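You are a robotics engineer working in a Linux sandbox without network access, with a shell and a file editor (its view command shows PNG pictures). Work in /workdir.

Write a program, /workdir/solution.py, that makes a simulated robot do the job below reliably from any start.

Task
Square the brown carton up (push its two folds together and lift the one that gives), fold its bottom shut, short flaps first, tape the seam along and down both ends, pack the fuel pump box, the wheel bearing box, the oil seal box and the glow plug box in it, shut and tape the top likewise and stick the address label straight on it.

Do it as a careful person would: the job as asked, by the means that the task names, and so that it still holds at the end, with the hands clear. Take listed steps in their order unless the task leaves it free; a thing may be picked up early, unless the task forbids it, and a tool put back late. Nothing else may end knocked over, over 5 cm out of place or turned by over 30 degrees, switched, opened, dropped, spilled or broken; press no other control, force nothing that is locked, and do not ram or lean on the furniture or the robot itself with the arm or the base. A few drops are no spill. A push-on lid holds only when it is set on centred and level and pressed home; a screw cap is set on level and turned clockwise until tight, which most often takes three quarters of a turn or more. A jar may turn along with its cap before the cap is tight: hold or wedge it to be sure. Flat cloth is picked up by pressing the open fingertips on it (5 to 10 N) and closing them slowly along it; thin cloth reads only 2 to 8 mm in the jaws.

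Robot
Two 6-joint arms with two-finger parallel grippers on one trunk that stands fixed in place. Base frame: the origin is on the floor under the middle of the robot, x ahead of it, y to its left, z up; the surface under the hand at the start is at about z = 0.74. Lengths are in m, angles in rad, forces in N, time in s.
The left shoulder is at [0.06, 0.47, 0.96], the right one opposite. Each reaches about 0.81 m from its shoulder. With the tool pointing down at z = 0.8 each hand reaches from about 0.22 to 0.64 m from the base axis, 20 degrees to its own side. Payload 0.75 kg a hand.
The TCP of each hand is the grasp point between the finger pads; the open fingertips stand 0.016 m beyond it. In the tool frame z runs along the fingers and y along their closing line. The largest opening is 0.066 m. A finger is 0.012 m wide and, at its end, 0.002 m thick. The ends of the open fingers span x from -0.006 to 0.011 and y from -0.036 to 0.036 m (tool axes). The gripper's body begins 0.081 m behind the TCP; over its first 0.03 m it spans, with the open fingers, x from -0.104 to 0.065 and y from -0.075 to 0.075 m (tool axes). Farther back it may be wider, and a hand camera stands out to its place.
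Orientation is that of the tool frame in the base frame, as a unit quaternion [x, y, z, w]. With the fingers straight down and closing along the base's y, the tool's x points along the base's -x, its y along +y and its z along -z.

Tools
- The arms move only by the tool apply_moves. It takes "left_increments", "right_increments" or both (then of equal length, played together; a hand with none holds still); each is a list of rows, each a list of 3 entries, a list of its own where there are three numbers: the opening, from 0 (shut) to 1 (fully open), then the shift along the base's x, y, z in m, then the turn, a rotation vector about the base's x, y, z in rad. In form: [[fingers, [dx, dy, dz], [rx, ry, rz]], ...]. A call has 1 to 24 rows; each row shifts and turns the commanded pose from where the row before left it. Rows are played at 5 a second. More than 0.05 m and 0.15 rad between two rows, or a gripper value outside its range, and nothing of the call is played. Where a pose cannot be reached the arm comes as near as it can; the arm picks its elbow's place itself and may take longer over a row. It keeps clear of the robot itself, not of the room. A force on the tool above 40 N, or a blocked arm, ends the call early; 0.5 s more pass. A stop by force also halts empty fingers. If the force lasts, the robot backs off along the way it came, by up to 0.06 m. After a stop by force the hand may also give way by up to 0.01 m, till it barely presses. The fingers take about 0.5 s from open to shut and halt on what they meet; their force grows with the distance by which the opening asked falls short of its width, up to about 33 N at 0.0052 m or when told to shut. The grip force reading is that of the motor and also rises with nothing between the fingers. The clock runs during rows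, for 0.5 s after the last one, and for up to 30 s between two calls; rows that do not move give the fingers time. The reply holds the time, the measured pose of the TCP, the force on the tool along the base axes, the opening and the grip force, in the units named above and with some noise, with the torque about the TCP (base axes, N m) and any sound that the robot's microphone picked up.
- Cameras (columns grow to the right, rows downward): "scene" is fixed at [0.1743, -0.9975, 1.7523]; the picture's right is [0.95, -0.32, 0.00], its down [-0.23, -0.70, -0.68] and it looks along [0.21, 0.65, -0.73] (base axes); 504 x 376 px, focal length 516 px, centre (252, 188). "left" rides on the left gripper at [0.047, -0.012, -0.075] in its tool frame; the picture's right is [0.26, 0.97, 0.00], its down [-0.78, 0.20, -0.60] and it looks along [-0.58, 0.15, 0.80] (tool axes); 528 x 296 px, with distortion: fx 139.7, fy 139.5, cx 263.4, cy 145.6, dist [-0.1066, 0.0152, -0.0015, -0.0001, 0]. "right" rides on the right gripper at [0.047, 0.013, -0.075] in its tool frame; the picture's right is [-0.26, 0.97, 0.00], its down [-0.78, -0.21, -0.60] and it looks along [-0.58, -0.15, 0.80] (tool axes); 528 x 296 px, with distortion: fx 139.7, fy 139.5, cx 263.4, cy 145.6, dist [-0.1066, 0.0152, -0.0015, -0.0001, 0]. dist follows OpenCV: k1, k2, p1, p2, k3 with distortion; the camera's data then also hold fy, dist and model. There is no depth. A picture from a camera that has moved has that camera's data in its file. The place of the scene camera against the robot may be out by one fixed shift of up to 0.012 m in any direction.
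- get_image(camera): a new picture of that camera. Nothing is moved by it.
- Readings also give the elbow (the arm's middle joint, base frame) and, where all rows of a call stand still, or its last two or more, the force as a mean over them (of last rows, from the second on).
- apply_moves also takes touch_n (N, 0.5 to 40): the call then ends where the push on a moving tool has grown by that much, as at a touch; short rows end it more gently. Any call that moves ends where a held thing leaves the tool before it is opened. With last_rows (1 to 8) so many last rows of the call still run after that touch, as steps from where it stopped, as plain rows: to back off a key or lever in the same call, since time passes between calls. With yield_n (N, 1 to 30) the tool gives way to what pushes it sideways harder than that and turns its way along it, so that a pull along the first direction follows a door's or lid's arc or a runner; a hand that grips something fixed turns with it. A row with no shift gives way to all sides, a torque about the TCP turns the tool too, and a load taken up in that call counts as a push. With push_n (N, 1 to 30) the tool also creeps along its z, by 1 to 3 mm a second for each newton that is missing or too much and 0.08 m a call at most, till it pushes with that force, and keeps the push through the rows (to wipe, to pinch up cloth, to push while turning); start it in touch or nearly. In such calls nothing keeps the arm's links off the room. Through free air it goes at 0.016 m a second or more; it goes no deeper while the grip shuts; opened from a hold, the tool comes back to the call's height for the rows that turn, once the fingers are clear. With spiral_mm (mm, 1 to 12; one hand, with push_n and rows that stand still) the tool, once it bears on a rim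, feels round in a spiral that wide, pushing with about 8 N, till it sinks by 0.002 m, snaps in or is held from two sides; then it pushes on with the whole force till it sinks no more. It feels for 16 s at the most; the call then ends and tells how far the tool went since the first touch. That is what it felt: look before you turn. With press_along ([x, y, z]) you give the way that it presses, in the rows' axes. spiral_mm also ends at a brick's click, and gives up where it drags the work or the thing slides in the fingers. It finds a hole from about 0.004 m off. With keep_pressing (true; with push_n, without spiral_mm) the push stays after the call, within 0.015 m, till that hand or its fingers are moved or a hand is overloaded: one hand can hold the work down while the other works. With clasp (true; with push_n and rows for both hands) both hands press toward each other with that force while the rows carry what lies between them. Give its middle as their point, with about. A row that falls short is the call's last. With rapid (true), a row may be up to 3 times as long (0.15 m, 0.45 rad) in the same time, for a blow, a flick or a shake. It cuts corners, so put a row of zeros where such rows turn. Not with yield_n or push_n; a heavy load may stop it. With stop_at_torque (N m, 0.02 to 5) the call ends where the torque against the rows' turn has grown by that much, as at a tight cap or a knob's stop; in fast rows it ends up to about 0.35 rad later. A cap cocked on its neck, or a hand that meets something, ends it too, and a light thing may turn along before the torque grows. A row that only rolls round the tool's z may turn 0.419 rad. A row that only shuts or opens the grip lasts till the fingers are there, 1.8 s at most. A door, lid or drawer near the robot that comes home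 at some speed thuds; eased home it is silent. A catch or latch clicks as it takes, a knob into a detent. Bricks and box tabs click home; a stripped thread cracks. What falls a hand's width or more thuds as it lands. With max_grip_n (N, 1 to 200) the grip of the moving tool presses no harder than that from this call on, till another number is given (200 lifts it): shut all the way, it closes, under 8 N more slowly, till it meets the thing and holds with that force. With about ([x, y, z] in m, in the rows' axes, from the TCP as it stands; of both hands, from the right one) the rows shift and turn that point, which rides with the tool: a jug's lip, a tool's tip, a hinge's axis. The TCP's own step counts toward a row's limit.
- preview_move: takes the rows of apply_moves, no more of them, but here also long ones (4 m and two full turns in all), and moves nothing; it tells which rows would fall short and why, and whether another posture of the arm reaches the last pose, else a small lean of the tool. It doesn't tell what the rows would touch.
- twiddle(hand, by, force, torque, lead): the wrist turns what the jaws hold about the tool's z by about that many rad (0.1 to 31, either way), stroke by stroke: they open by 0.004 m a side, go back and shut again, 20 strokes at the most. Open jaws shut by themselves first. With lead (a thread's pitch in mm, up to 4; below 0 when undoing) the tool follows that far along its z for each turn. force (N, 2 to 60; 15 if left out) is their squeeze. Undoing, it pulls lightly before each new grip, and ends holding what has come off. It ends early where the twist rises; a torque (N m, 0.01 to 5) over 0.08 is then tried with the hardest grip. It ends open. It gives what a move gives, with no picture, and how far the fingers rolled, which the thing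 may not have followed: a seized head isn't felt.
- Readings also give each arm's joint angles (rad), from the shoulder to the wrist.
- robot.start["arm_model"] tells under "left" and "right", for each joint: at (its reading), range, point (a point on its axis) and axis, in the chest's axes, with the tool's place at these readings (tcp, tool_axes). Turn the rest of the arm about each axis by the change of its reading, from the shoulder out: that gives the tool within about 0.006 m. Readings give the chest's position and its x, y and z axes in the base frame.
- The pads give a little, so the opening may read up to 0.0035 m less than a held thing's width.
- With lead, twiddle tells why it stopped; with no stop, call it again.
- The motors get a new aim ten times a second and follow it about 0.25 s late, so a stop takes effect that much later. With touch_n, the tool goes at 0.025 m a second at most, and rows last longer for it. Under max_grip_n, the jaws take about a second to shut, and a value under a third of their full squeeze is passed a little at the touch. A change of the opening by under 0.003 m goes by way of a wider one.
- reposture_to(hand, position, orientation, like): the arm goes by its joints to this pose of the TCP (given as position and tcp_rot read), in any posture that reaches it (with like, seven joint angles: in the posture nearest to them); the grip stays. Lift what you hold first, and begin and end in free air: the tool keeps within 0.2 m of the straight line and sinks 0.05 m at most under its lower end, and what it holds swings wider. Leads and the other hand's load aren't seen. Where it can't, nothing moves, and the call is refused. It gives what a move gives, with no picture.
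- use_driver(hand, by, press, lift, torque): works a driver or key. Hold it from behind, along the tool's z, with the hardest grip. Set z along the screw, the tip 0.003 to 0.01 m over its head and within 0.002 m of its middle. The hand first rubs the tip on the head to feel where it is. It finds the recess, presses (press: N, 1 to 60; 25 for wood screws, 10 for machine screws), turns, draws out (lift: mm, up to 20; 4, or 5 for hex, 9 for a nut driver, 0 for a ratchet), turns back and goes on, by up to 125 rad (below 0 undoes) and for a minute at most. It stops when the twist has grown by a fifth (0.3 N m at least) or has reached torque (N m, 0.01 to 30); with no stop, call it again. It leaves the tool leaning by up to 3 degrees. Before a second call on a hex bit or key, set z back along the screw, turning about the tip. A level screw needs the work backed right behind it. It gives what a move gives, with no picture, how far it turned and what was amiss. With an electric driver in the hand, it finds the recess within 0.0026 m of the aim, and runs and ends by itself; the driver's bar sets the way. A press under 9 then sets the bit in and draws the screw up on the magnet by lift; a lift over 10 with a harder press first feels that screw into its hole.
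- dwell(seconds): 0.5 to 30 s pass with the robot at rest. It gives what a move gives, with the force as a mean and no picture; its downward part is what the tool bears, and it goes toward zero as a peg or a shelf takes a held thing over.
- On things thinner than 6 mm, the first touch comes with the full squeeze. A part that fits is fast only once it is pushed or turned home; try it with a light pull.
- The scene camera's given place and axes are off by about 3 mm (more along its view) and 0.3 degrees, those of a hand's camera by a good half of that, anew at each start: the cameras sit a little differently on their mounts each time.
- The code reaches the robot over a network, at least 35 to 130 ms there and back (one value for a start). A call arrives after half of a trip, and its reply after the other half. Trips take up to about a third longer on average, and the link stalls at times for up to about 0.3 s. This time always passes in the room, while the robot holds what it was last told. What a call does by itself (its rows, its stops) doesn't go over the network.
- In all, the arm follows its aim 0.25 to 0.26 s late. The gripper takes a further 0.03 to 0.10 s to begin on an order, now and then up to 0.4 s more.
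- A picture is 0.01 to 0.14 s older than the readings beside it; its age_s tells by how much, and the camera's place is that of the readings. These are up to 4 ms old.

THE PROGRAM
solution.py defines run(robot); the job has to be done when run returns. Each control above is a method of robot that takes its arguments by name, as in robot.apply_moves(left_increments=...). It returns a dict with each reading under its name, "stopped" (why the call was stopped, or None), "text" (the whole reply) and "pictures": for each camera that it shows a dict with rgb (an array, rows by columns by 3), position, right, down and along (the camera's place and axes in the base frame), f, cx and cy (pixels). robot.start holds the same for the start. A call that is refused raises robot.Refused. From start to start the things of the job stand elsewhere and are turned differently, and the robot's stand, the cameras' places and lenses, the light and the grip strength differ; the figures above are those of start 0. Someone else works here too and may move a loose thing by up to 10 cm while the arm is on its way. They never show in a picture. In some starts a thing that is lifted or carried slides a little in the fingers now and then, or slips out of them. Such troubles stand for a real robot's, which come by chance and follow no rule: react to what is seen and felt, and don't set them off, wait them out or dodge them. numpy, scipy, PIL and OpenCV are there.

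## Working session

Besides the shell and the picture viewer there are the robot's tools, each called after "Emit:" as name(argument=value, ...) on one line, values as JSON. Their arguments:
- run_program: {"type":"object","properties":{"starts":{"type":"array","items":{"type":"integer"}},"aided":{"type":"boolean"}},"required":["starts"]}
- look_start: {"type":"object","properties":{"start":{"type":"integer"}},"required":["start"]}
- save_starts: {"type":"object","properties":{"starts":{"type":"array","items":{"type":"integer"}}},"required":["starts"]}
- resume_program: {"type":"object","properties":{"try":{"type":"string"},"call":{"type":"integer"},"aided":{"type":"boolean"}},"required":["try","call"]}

Start 0 reads:
time_s: 0.0
left_position: [0.283, 0.0622, 1.0539]
left_tcp_rot: [0.001, 1.0, 0.01, -0.005]
left_contact_force: [0.2, 0.2, -1.5]
left_torque: [0.01, 0.05, 0.01]
left_gripper_width: 0.066
left_finger_force: 0.0
left_joint angles: [1.07, 0.401, 0.0, 1.031, 0.002, 1.73, 1.066]
left_elbow: [0.1429, 0.3191, 1.2129]
right_position: [0.3559, -0.2192, 1.0689]
right_tcp_rot: [-0.002, 1.0, -0.006, -0.008]
right_contact_force: [0.2, -0.7, 0.6]
right_torque: [0.01, 0.02, -0.02]
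right_gripper_width: 0.066
right_finger_force: 0.1
right_joint angles: [0.703, 0.11, 0.0, 1.403, 0.002, 1.649, 0.7]
right_elbow: [0.1311, -0.4101, 1.2523]
chest position: [0.0001, -0.0001, 0.9599]
chest axes: [[1.0, 0.0004, 0.0], [-0.0004, 1.0, 0.0], [0.0, 0.0, 1.0]]
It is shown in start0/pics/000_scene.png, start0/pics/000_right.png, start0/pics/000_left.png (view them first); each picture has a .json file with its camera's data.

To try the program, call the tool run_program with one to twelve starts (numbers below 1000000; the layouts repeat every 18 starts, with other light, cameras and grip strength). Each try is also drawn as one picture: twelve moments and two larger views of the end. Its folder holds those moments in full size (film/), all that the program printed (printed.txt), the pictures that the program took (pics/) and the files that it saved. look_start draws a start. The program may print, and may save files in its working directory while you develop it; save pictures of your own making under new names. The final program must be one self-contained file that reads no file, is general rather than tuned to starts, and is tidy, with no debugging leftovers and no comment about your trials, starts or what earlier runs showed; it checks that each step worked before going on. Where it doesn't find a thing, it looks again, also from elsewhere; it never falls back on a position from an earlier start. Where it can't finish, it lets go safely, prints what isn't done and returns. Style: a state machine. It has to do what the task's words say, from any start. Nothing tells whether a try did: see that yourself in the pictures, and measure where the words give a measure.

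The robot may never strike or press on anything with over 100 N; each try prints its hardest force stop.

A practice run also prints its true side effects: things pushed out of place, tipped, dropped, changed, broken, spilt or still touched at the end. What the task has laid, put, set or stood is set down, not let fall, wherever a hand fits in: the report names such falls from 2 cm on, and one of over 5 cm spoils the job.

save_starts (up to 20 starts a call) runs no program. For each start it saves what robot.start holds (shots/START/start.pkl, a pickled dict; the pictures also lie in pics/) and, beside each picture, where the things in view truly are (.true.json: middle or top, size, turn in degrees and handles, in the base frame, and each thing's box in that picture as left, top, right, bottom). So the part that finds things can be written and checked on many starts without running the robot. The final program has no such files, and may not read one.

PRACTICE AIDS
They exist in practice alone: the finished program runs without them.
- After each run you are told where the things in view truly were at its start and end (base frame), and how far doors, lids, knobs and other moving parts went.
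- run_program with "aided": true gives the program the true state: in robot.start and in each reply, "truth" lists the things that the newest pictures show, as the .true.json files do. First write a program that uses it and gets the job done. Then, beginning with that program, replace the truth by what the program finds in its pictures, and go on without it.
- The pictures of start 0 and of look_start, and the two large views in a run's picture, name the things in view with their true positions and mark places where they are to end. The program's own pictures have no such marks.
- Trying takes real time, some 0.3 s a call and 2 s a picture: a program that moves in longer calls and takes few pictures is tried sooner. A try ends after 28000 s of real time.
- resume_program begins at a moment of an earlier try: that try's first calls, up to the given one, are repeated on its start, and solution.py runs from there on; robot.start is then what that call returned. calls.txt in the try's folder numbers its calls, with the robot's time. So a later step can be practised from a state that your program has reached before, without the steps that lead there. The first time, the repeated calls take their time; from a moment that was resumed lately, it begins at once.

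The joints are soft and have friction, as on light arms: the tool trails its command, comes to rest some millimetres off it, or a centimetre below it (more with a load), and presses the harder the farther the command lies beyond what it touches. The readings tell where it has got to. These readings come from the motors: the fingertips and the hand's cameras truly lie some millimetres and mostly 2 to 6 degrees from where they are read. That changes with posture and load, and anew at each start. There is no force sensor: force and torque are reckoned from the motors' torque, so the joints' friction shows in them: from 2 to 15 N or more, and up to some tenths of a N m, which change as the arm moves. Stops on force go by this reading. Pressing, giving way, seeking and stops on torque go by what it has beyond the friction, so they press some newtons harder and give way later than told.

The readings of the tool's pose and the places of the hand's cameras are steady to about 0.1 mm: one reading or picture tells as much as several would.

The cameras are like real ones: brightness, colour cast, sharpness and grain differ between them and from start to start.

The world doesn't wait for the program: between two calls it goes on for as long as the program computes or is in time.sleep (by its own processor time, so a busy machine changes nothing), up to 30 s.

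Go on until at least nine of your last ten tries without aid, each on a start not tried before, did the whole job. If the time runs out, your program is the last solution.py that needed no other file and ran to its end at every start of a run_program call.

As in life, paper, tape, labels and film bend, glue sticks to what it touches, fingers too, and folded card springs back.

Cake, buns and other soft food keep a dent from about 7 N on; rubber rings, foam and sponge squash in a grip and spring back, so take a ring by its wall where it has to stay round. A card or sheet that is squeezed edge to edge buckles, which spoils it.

```bash
cd /workdir; ls -laR . | head -50; cat start0/pics/*.json; nproc; free -g; python3 -c "import cv2, scipy, numpy; print(cv2.__version__, scipy.__version__, numpy.__version__)"
```

```text
.:
total 16
drwxr-xr-x  4 agent agent 4096 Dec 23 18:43 .
drwxr-xr-x 22 root  root  4096 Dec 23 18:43 ..
drwxr-xr-x  2 agent agent 4096 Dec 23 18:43 pics
drwxr-xr-x  3 agent agent 4096 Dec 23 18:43 start0

./pics:
total 8
drwxr-xr-x 2 agent agent 4096 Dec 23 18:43 .
drwxr-xr-x 4 agent agent 4096 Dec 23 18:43 ..

./start0:
total 12
drwxr-xr-x 3 agent agent 4096 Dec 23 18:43 .
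drwxr-xr-x 4 agent agent 4096 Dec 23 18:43 ..
drwxr-xr-x 2 agent agent 4096 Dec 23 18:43 pics

./start0/pics:
total 832
drwxr-xr-x 2 agent agent   4096 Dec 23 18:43 .
drwxr-xr-x 3 agent agent   4096 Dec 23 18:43 ..
-rw-r--r-- 1 agent agent    278 Jan  1  1970 000_left.json
-rw-r--r-- 1 agent agent 256988 Jan  1  1970 000_left.png
-rw-r--r-- 1 agent agent    278 Jan  1  1970 000_right.json
-rw-r--r-- 1 agent agent 241279 Jan  1  1970 000_right.png
-rw-r--r-- 1 agent agent    199 Jan  1  1970 000_scene.json
-rw-r--r-- 1 agent agent 331452 Jan  1  1970 000_scene.png
{"position": [0.2362, 0.0481, 1.1294], "right": [-0.2544, 0.9669, 0.0209], "down": [0.7821, 0.1929, 0.5926], "along": [0.5689, 0.1671, -0.8053], "f": 139.7, "cx": 263.4, "cy": 145.6, "fy": 139.5, "dist": [-0.1066, 0.0152, -0.0015, -0.0001, 0], "model": "radial", "age_s": 0.044}{"position": [0.31, -0.2061, 1.1443], "right": [0.2523, 0.9675, -0.017], "down": [0.7856, -0.1946, 0.5873], "along": [0.5649, -0.1616, -0.8091], "f": 139.7, "cx": 263.4, "cy": 145.6, "fy": 139.5, "dist": [-0.1066, 0.0152, -0.0015, -0.0001, 0], "model": "radial", "age_s": 0.039}{"position": [0.1743, -0.9975, 1.7523], "right": [0.9491, -0.3151, 0.0], "down": [-0.2307, -0.6951, -0.6809], "along": [0.2145, 0.6462, -0.7324], "f": 516.5, "cx": 252.0, "cy": 188.0, "age_s": 0.049}2
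               total        used        free      shared  buff/cache   available
Mem:               3           0           3           0           0           3
Swap:              0           0           0
4.12.0 1.16.1 2.3.5
```

View /workdir/start0/pics/000_scene.png

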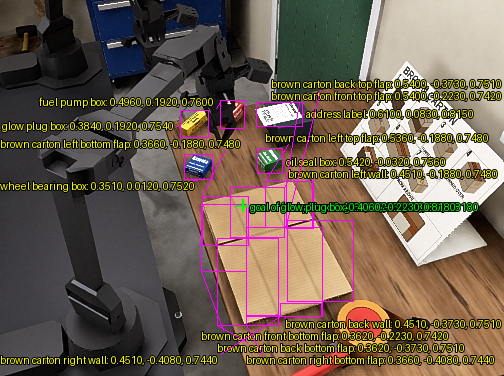

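View /workdir/start0/pics/000_right.png

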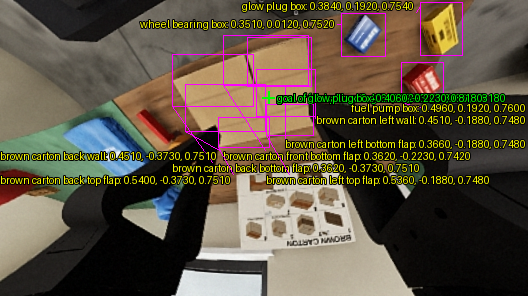

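View /workdir/start0/pics/000_left.png

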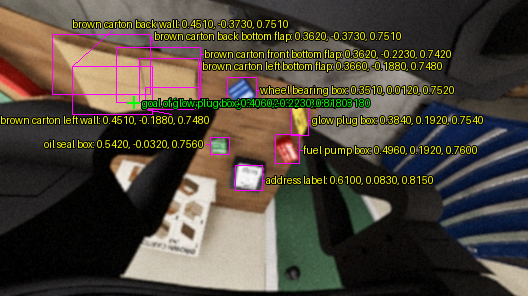

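Emit:
save_starts(starts=[0,1,2,3,4,5,6,7,8,9,10,11,12,13,14,15,16,17])

```text
shots/0: start.pkl, pics/000_scene.true.json, pics/000_right.true.json, pics/000_left.true.json
shots/1: start.pkl, pics/000_scene.true.json, pics/000_right.true.json, pics/000_left.true.json
shots/2: start.pkl, pics/000_scene.true.json, pics/000_right.true.json, pics/000_left.true.json
shots/3: start.pkl, pics/000_scene.true.json, pics/000_right.true.json, pics/000_left.true.json
shots/4: start.pkl, pics/000_scene.true.json, pics/000_right.true.json, pics/000_left.true.json
shots/5: start.pkl, pics/000_scene.true.json, pics/000_right.true.json, pics/000_left.true.json
shots/6: start.pkl, pics/000_scene.true.json, pics/000_right.true.json, pics/000_left.true.json
shots/7: start.pkl, pics/000_scene.true.json, pics/000_right.true.json, pics/000_left.true.json
shots/8: start.pkl, pics/000_scene.true.json, pics/000_right.true.json, pics/000_left.true.json
shots/9: start.pkl, pics/000_scene.true.json, pics/000_right.true.json, pics/000_left.true.json
shots/10: start.pkl, pics/000_scene.true.json, pics/000_right.true.json, pics/000_left.true.json
shots/11: start.pkl, pics/000_scene.true.json, pics/000_right.true.json, pics/000_left.true.json
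shots/12: start.pkl, pics/000_scene.true.json, pics/000_right.true.json, pics/000_left.true.json
shots/13: start.pkl, pics/000_scene.true.json, pics/000_right.true.json, pics/000_left.true.json
shots/14: start.pkl, pics/000_scene.true.json, pics/000_right.true.json, pics/000_left.true.json
shots/15: start.pkl, pics/000_scene.true.json, pics/000_right.true.json, pics/000_left.true.json
shots/16: start.pkl, pics/000_scene.true.json, pics/000_right.true.json, pics/000_left.true.json
shots/17: start.pkl, pics/000_scene.true.json, pics/000_right.true.json, pics/000_left.true.json
```

```bash
cd /workdir; ls -R shots/0; cat shots/0/pics/000_scene.true.json | python3 -m json.tool | head -400 | tr -d ' \n' | sed 's/},/},\n/g'; python3 -c "
import pickle
s=pickle.load(open('shots/0/start.pkl','rb'))
for k,v in s.items():
    if k!='pictures': print(k,v)
"
```

```text
shots/0:
pics
start.pkl

shots/0/pics:
000_left.json
000_left.png
000_left.true.json
000_right.json
000_right.png
000_right.true.json
000_scene.json
000_scene.png
000_scene.true.json
{"time_s":0.0,"things":[{"name":"fuelpumpbox","centre":[0.496,0.192,0.76],"size":[0.085,0.052,0.04],"yaw":41.0,"tilt":0,"foot_top_z":[0.74,0.78],"box":[220,100,244,128]},
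{"name":"browncartoninside","top":[0.406,-0.223,0.818],"size":[0.208,0.138],"yaw":-90.0},
{"name":"wheelbearingbox","centre":[0.351,0.012,0.752],"size":[0.056,0.056,0.024],"yaw":-42.0,"tilt":0,"foot_top_z":[0.74,0.764],"box":[184,154,212,179]},
{"name":"oilsealbox","centre":[0.542,-0.032,0.756],"size":[0.052,0.052,0.032],"yaw":-81.0,"tilt":0,"foot_top_z":[0.74,0.772],"box":[257,148,282,173]},
{"name":"glowplugbox","centre":[0.384,0.192,0.754],"size":[0.095,0.028,0.028],"yaw":-143.0,"tilt":0,"foot_top_z":[0.74,0.768],"box":[180,110,208,137]},
{"name":"addresslabel","centre":[0.61,0.083,0.815],"size":[0.076,0.114,0.0],"yaw":-90.0,"tilt":0,"foot_top_z":[0.814,0.816],"box":[256,102,302,126]},
{"name":"browncartonleftbottomflap","centre":[0.366,-0.188,0.748],"handles":[[0.336,-0.212,0.749]],"moves":"turns","axis":[0.0,-1.0,0.03],"pivot":[0.404,-0.188,0.748],"now":0.0,"shut_open":[90.0,0.0],"box":[202,196,248,245]},
{"name":"browncartonfrontbottomflap","centre":[0.362,-0.223,0.742],"handles":[[0.332,-0.187,0.742]],"moves":"turns","axis":[0.0,1.0,0.0],"pivot":[0.4,-0.223,0.742],"now":0.0,"shut_open":[90.0,0.0],"box":[201,204,246,271]},
{"name":"browncartonleftwall","centre":[0.451,-0.188,0.748],"moves":"turns","axis":[-1.0,0.0,0.0],"pivot":[0.451,-0.263,0.749],"now":2.0,"shut_open":[90.0,0.0],"box":[230,187,284,237]},
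{"name":"browncartonbackbottomflap","centre":[0.362,-0.373,0.751],"handles":[[0.332,-0.408,0.751]],"moves":"turns","axis":[0.0,-1.0,0.0],"pivot":[0.4,-0.373,0.751],"now":0.0,"shut_open":[90.0,0.0],"box":[217,238,278,325]},
{"name":"browncartonbackwall","centre":[0.451,-0.373,0.751],"moves":"turns","axis":[-1.0,0.0,0.0],"pivot":[0.451,-0.483,0.749],"now":178.0,"shut_open":[90.0,0.0],"box":[246,227,322,316]},
{"name":"browncartonlefttopflap","centre":[0.536,-0.188,0.748],"handles":[[0.566,-0.188,0.748]],"moves":"turns","axis":[0.0,1.0,-0.03],"pivot":[0.498,-0.188,0.748],"now":0.0,"shut_open":[90.0,0.0],"box":[265,181,312,227]},
{"name":"browncartonfronttopflap","centre":[0.54,-0.223,0.742],"handles":[[0.569,-0.223,0.742]],"moves":"turns","axis":[0.0,-1.0,0.0],"pivot":[0.502,-0.223,0.742],"now":0.0,"shut_open":[90.0,0.0],"box":[286,181,313,228]},
{"name":"browncartonrightbottomflap","centre":[0.366,-0.408,0.744],"handles":[[0.336,-0.384,0.744]],stopped None
text time_s: 0.0
left_position: [0.283, 0.0622, 1.0539]
left_tcp_rot: [0.001, 1.0, 0.01, -0.005]
left_contact_force: [0.2, 0.2, -1.5]
left_torque: [0.01, 0.05, 0.01]
left_gripper_width: 0.066
left_finger_force: 0.0
left_joint angles: [1.07, 0.401, 0.0, 1.031, 0.002, 1.73, 1.066]
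left_elbow: [0.1429, 0.3191, 1.2129]
right_position: [0.3559, -0.2192, 1.0689]
right_tcp_rot: [-0.002, 1.0, -0.006, -0.008]
right_contact_force: [0.2, -0.7, 0.6]
right_torque: [0.01, 0.02, -0.02]
right_gripper_width: 0.066
right_finger_force: 0.1
right_joint angles: [0.703, 0.11, 0.0, 1.403, 0.002, 1.649, 0.7]
right_elbow: [0.1311, -0.4101, 1.2523]
chest position: [0.0001, -0.0001, 0.9599]
chest axes: [[1.0, 0.0004, 0.0], [-0.0004, 1.0, 0.0], [0.0, 0.0, 1.0]]
time_s 0.0
left_position [0.283, 0.0622, 1.0539]
left_tcp_rot [0.001, 1.0, 0.01, -0.005]
left_contact_force [0.2, 0.2, -1.5]
left_torque [0.01, 0.05, 0.01]
left_gripper_width 0.066
left_finger_force 0.0
left_joint angles [1.07, 0.401, 0.0, 1.031, 0.002, 1.73, 1.066]
left_elbow [0.1429, 0.3191, 1.2129]
right_position [0.3559, -0.2192, 1.0689]
right_tcp_rot [-0.002, 1.0, -0.006, -0.008]
right_contact_force [0.2, -0.7, 0.6]
right_torque [0.01, 0.02, -0.02]
right_gripper_width 0.066
right_finger_force 0.1
right_joint angles [0.703, 0.11, 0.0, 1.403, 0.002, 1.649, 0.7]
right_elbow [0.1311, -0.4101, 1.2523]
chest position [0.0001, -0.0001, 0.9599]
chest axes [[1.0, 0.0004, 0.0], [-0.0004, 1.0, 0.0], [0.0, 0.0, 1.0]]
arm_model {'left': {'at': [1.07024, 0.40195, 0.0, 1.03219, 0.00105, 1.73032, 1.06692], 'range': [[-3.05433, 3.05433], [-1.81514, 1.22173], [0.0, 0.0], [0.03491, 3.10669], [-3.05433, 3.05433], [-1.8326, 2.19911], [-3.05433, 3.05433]], 'point': [[0.06, 0.47, -0.0481], [0.06, 0.47, 0.0], [0.06, 0.47, 0.0], [0.1426, 0.3189, 0.2528], [0.2377, 0.1451, 0.28], [0.2853, 0.0582, 0.2937], [0.284, 0.0603, 0.1889]], 'axis': [[0.0, 0.0, -1.0], [0.8773, 0.4799, 0.0], [0.0, 0.0, 0.0], [0.8773, 0.4799, 0.0], [-0.4754, 0.8691, -0.1363], [0.8774, 0.4798, -0.001], [0.0119, -0.0196, 0.9997]], 'slides': [False, False, False, False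, False, False, False], 'tcp': [0.283, 0.0621, 0.094], 'tool_axes': [[-0.9999, 0.0026, 0.0111], [0.0029, 0.9998, 0.0196], [-0.0111, 0.0196, -0.9997]]}, 'right': {'at': [0.70267, 0.11083, 0.0, 1.4029, 0.00157, 1.64899, 0.69918], 'range': [[-3.05433, 3.05433], [-1.81514, 1.22173], [0.0, 0.0], [0.03491, 3.10669], [-3.05433, 3.05433], [-1.8326, 2.19911], [-3.05433, 3.05433]], 'point': [[0.06, -0.47, -0.048], [0.06, -0.47, 0.0], [0.06, -0.47, 0.0], [0.1305, -0.4103, 0.2916], [0.2829, -0.2813, 0.303], [0.3591, -0.2168, 0.3087], [0.3573, -0.2181, 0.204]], 'axis': [[0.0, 0.0, 1.0], [-0.6462, 0.7632, 0.0], [0.0, 0.0, 0.0], [-0.6462, 0.7632, 0.0], [0.7619, 0.6452, 0.057], [-0.6463, 0.7631, 0.0015], [-0.0172, -0.0125, -0.9998]], 'slides': [False, False, False, False, False, False, False], 'tcp': [0.3557, -0.2193, 0.109], 'tool_axes': [[-0.9999, -0.0026, 0.0164], [-0.0028, 0.9999, -0.0125], [-0.0164, -0.0125, -0.9998]]}}
```

```bash
cd /workdir; mkdir -p v; python3 -c "
import cv2, numpy as np
ims=[cv2.imread(f'shots/{i}/pics/000_scene.png') for i in range(18)]
for k in range(2):
    g=np.vstack([np.hstack(ims[k*9+r*3:k*9+r*3+3]) for r in range(3)])
    cv2.imwrite(f'v/grid{k}.png',g)
cv2.imwrite('v/s0.png',cv2.resize(ims[0],None,fx=3,fy=3,interpolation=cv2.INTER_CUBIC))
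"
```

```text
(no output)
```

```bash
cd /workdir; python3 -c "
import json
for t in json.load(open('shots/0/pics/000_scene.true.json'))['things']: print(t)
print()
for c in ('right','left'):
  print([t['name'] for t in json.load(open(f'shots/0/pics/000_{c}.true.json'))['things']])
"
```

```text
{'name': 'fuel pump box', 'centre': [0.496, 0.192, 0.76], 'size': [0.085, 0.052, 0.04], 'yaw': 41.0, 'tilt': 0, 'foot_top_z': [0.74, 0.78], 'box': [220, 100, 244, 128]}
{'name': 'brown carton inside', 'top': [0.406, -0.223, 0.818], 'size': [0.208, 0.138], 'yaw': -90.0}
{'name': 'wheel bearing box', 'centre': [0.351, 0.012, 0.752], 'size': [0.056, 0.056, 0.024], 'yaw': -42.0, 'tilt': 0, 'foot_top_z': [0.74, 0.764], 'box': [184, 154, 212, 179]}
{'name': 'oil seal box', 'centre': [0.542, -0.032, 0.756], 'size': [0.052, 0.052, 0.032], 'yaw': -81.0, 'tilt': 0, 'foot_top_z': [0.74, 0.772], 'box': [257, 148, 282, 173]}
{'name': 'glow plug box', 'centre': [0.384, 0.192, 0.754], 'size': [0.095, 0.028, 0.028], 'yaw': -143.0, 'tilt': 0, 'foot_top_z': [0.74, 0.768], 'box': [180, 110, 208, 137]}
{'name': 'address label', 'centre': [0.61, 0.083, 0.815], 'size': [0.076, 0.114, 0.0], 'yaw': -90.0, 'tilt': 0, 'foot_top_z': [0.814, 0.816], 'box': [256, 102, 302, 126]}
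{'name': 'brown carton left bottom flap', 'centre': [0.366, -0.188, 0.748], 'handles': [[0.336, -0.212, 0.749]], 'moves': 'turns', 'axis': [0.0, -1.0, 0.03], 'pivot': [0.404, -0.188, 0.748], 'now': 0.0, 'shut_open': [90.0, 0.0], 'box': [202, 196, 248, 245]}
{'name': 'brown carton front bottom flap', 'centre': [0.362, -0.223, 0.742], 'handles': [[0.332, -0.187, 0.742]], 'moves': 'turns', 'axis': [0.0, 1.0, 0.0], 'pivot': [0.4, -0.223, 0.742], 'now': 0.0, 'shut_open': [90.0, 0.0], 'box': [201, 204, 246, 271]}
{'name': 'brown carton left wall', 'centre': [0.451, -0.188, 0.748], 'moves': 'turns', 'axis': [-1.0, 0.0, 0.0], 'pivot': [0.451, -0.263, 0.749], 'now': 2.0, 'shut_open': [90.0, 0.0], 'box': [230, 187, 284, 237]}
{'name': 'brown carton back bottom flap', 'centre': [0.362, -0.373, 0.751], 'handles': [[0.332, -0.408, 0.751]], 'moves': 'turns', 'axis': [0.0, -1.0, 0.0], 'pivot': [0.4, -0.373, 0.751], 'now': 0.0, 'shut_open': [90.0, 0.0], 'box': [217, 238, 278, 325]}
{'name': 'brown carton back wall', 'centre': [0.451, -0.373, 0.751], 'moves': 'turns', 'axis': [-1.0, 0.0, 0.0], 'pivot': [0.451, -0.483, 0.749], 'now': 178.0, 'shut_open': [90.0, 0.0], 'box': [246, 227, 322, 316]}
{'name': 'brown carton left top flap', 'centre': [0.536, -0.188, 0.748], 'handles': [[0.566, -0.188, 0.748]], 'moves': 'turns', 'axis': [0.0, 1.0, -0.03], 'pivot': [0.498, -0.188, 0.748], 'now': 0.0, 'shut_open': [90.0, 0.0], 'box': [265, 181, 312, 227]}
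{'name': 'brown carton front top flap', 'centre': [0.54, -0.223, 0.742], 'handles': [[0.569, -0.223, 0.742]], 'moves': 'turns', 'axis': [0.0, -1.0, 0.0], 'pivot': [0.502, -0.223, 0.742], 'now': 0.0, 'shut_open': [90.0, 0.0], 'box': [286, 181, 313, 228]}
{'name': 'brown carton right bottom flap', 'centre': [0.366, -0.408, 0.744], 'handles': [[0.336, -0.384, 0.744]], 'moves': 'turns', 'axis': [0.0, 1.0, -0.03], 'pivot': [0.404, -0.408, 0.744], 'now': -0.0, 'shut_open': [90.0, 0.0], 'box': [246, 315, 278, 325]}
{'name': 'brown carton right wall', 'centre': [0.451, -0.408, 0.744], 'moves': 'turns', 'axis': [-1.0, 0.0, 0.0], 'pivot': [0.451, -0.333, 0.743], 'now': 2.0, 'shut_open': [90.0, 0.0], 'box': [280, 303, 321, 316]}
{'name': 'brown carton back top flap', 'centre': [0.54, -0.373, 0.751], 'handles': [[0.569, -0.373, 0.751]], 'moves': 'turns', 'axis': [0.0, 1.0, 0.0], 'pivot': [0.501, -0.373, 0.751], 'now': 0.0, 'shut_open': [90.0, 0.0], 'box': [287, 220, 353, 301]}

['fuel pump box', 'brown carton inside', 'wheel bearing box', 'oil seal box', 'glow plug box', 'address label', 'brown carton left bottom flap', 'brown carton front bottom flap', 'brown carton left wall', 'brown carton back bottom flap', 'brown carton back wall', 'brown carton left top flap', 'brown carton front top flap', 'brown carton right bottom flap', 'brown carton right wall', 'brown carton back top flap']
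['fuel pump box', 'brown carton inside', 'wheel bearing box', 'oil seal box', 'glow plug box', 'address label', 'brown carton left bottom flap', 'brown carton front bottom flap', 'brown carton left wall', 'brown carton back bottom flap', 'brown carton back wall', 'brown carton left top flap', 'brown carton front top flap', 'brown carton right bottom flap', 'brown carton right wall', 'brown carton back top flap']
```

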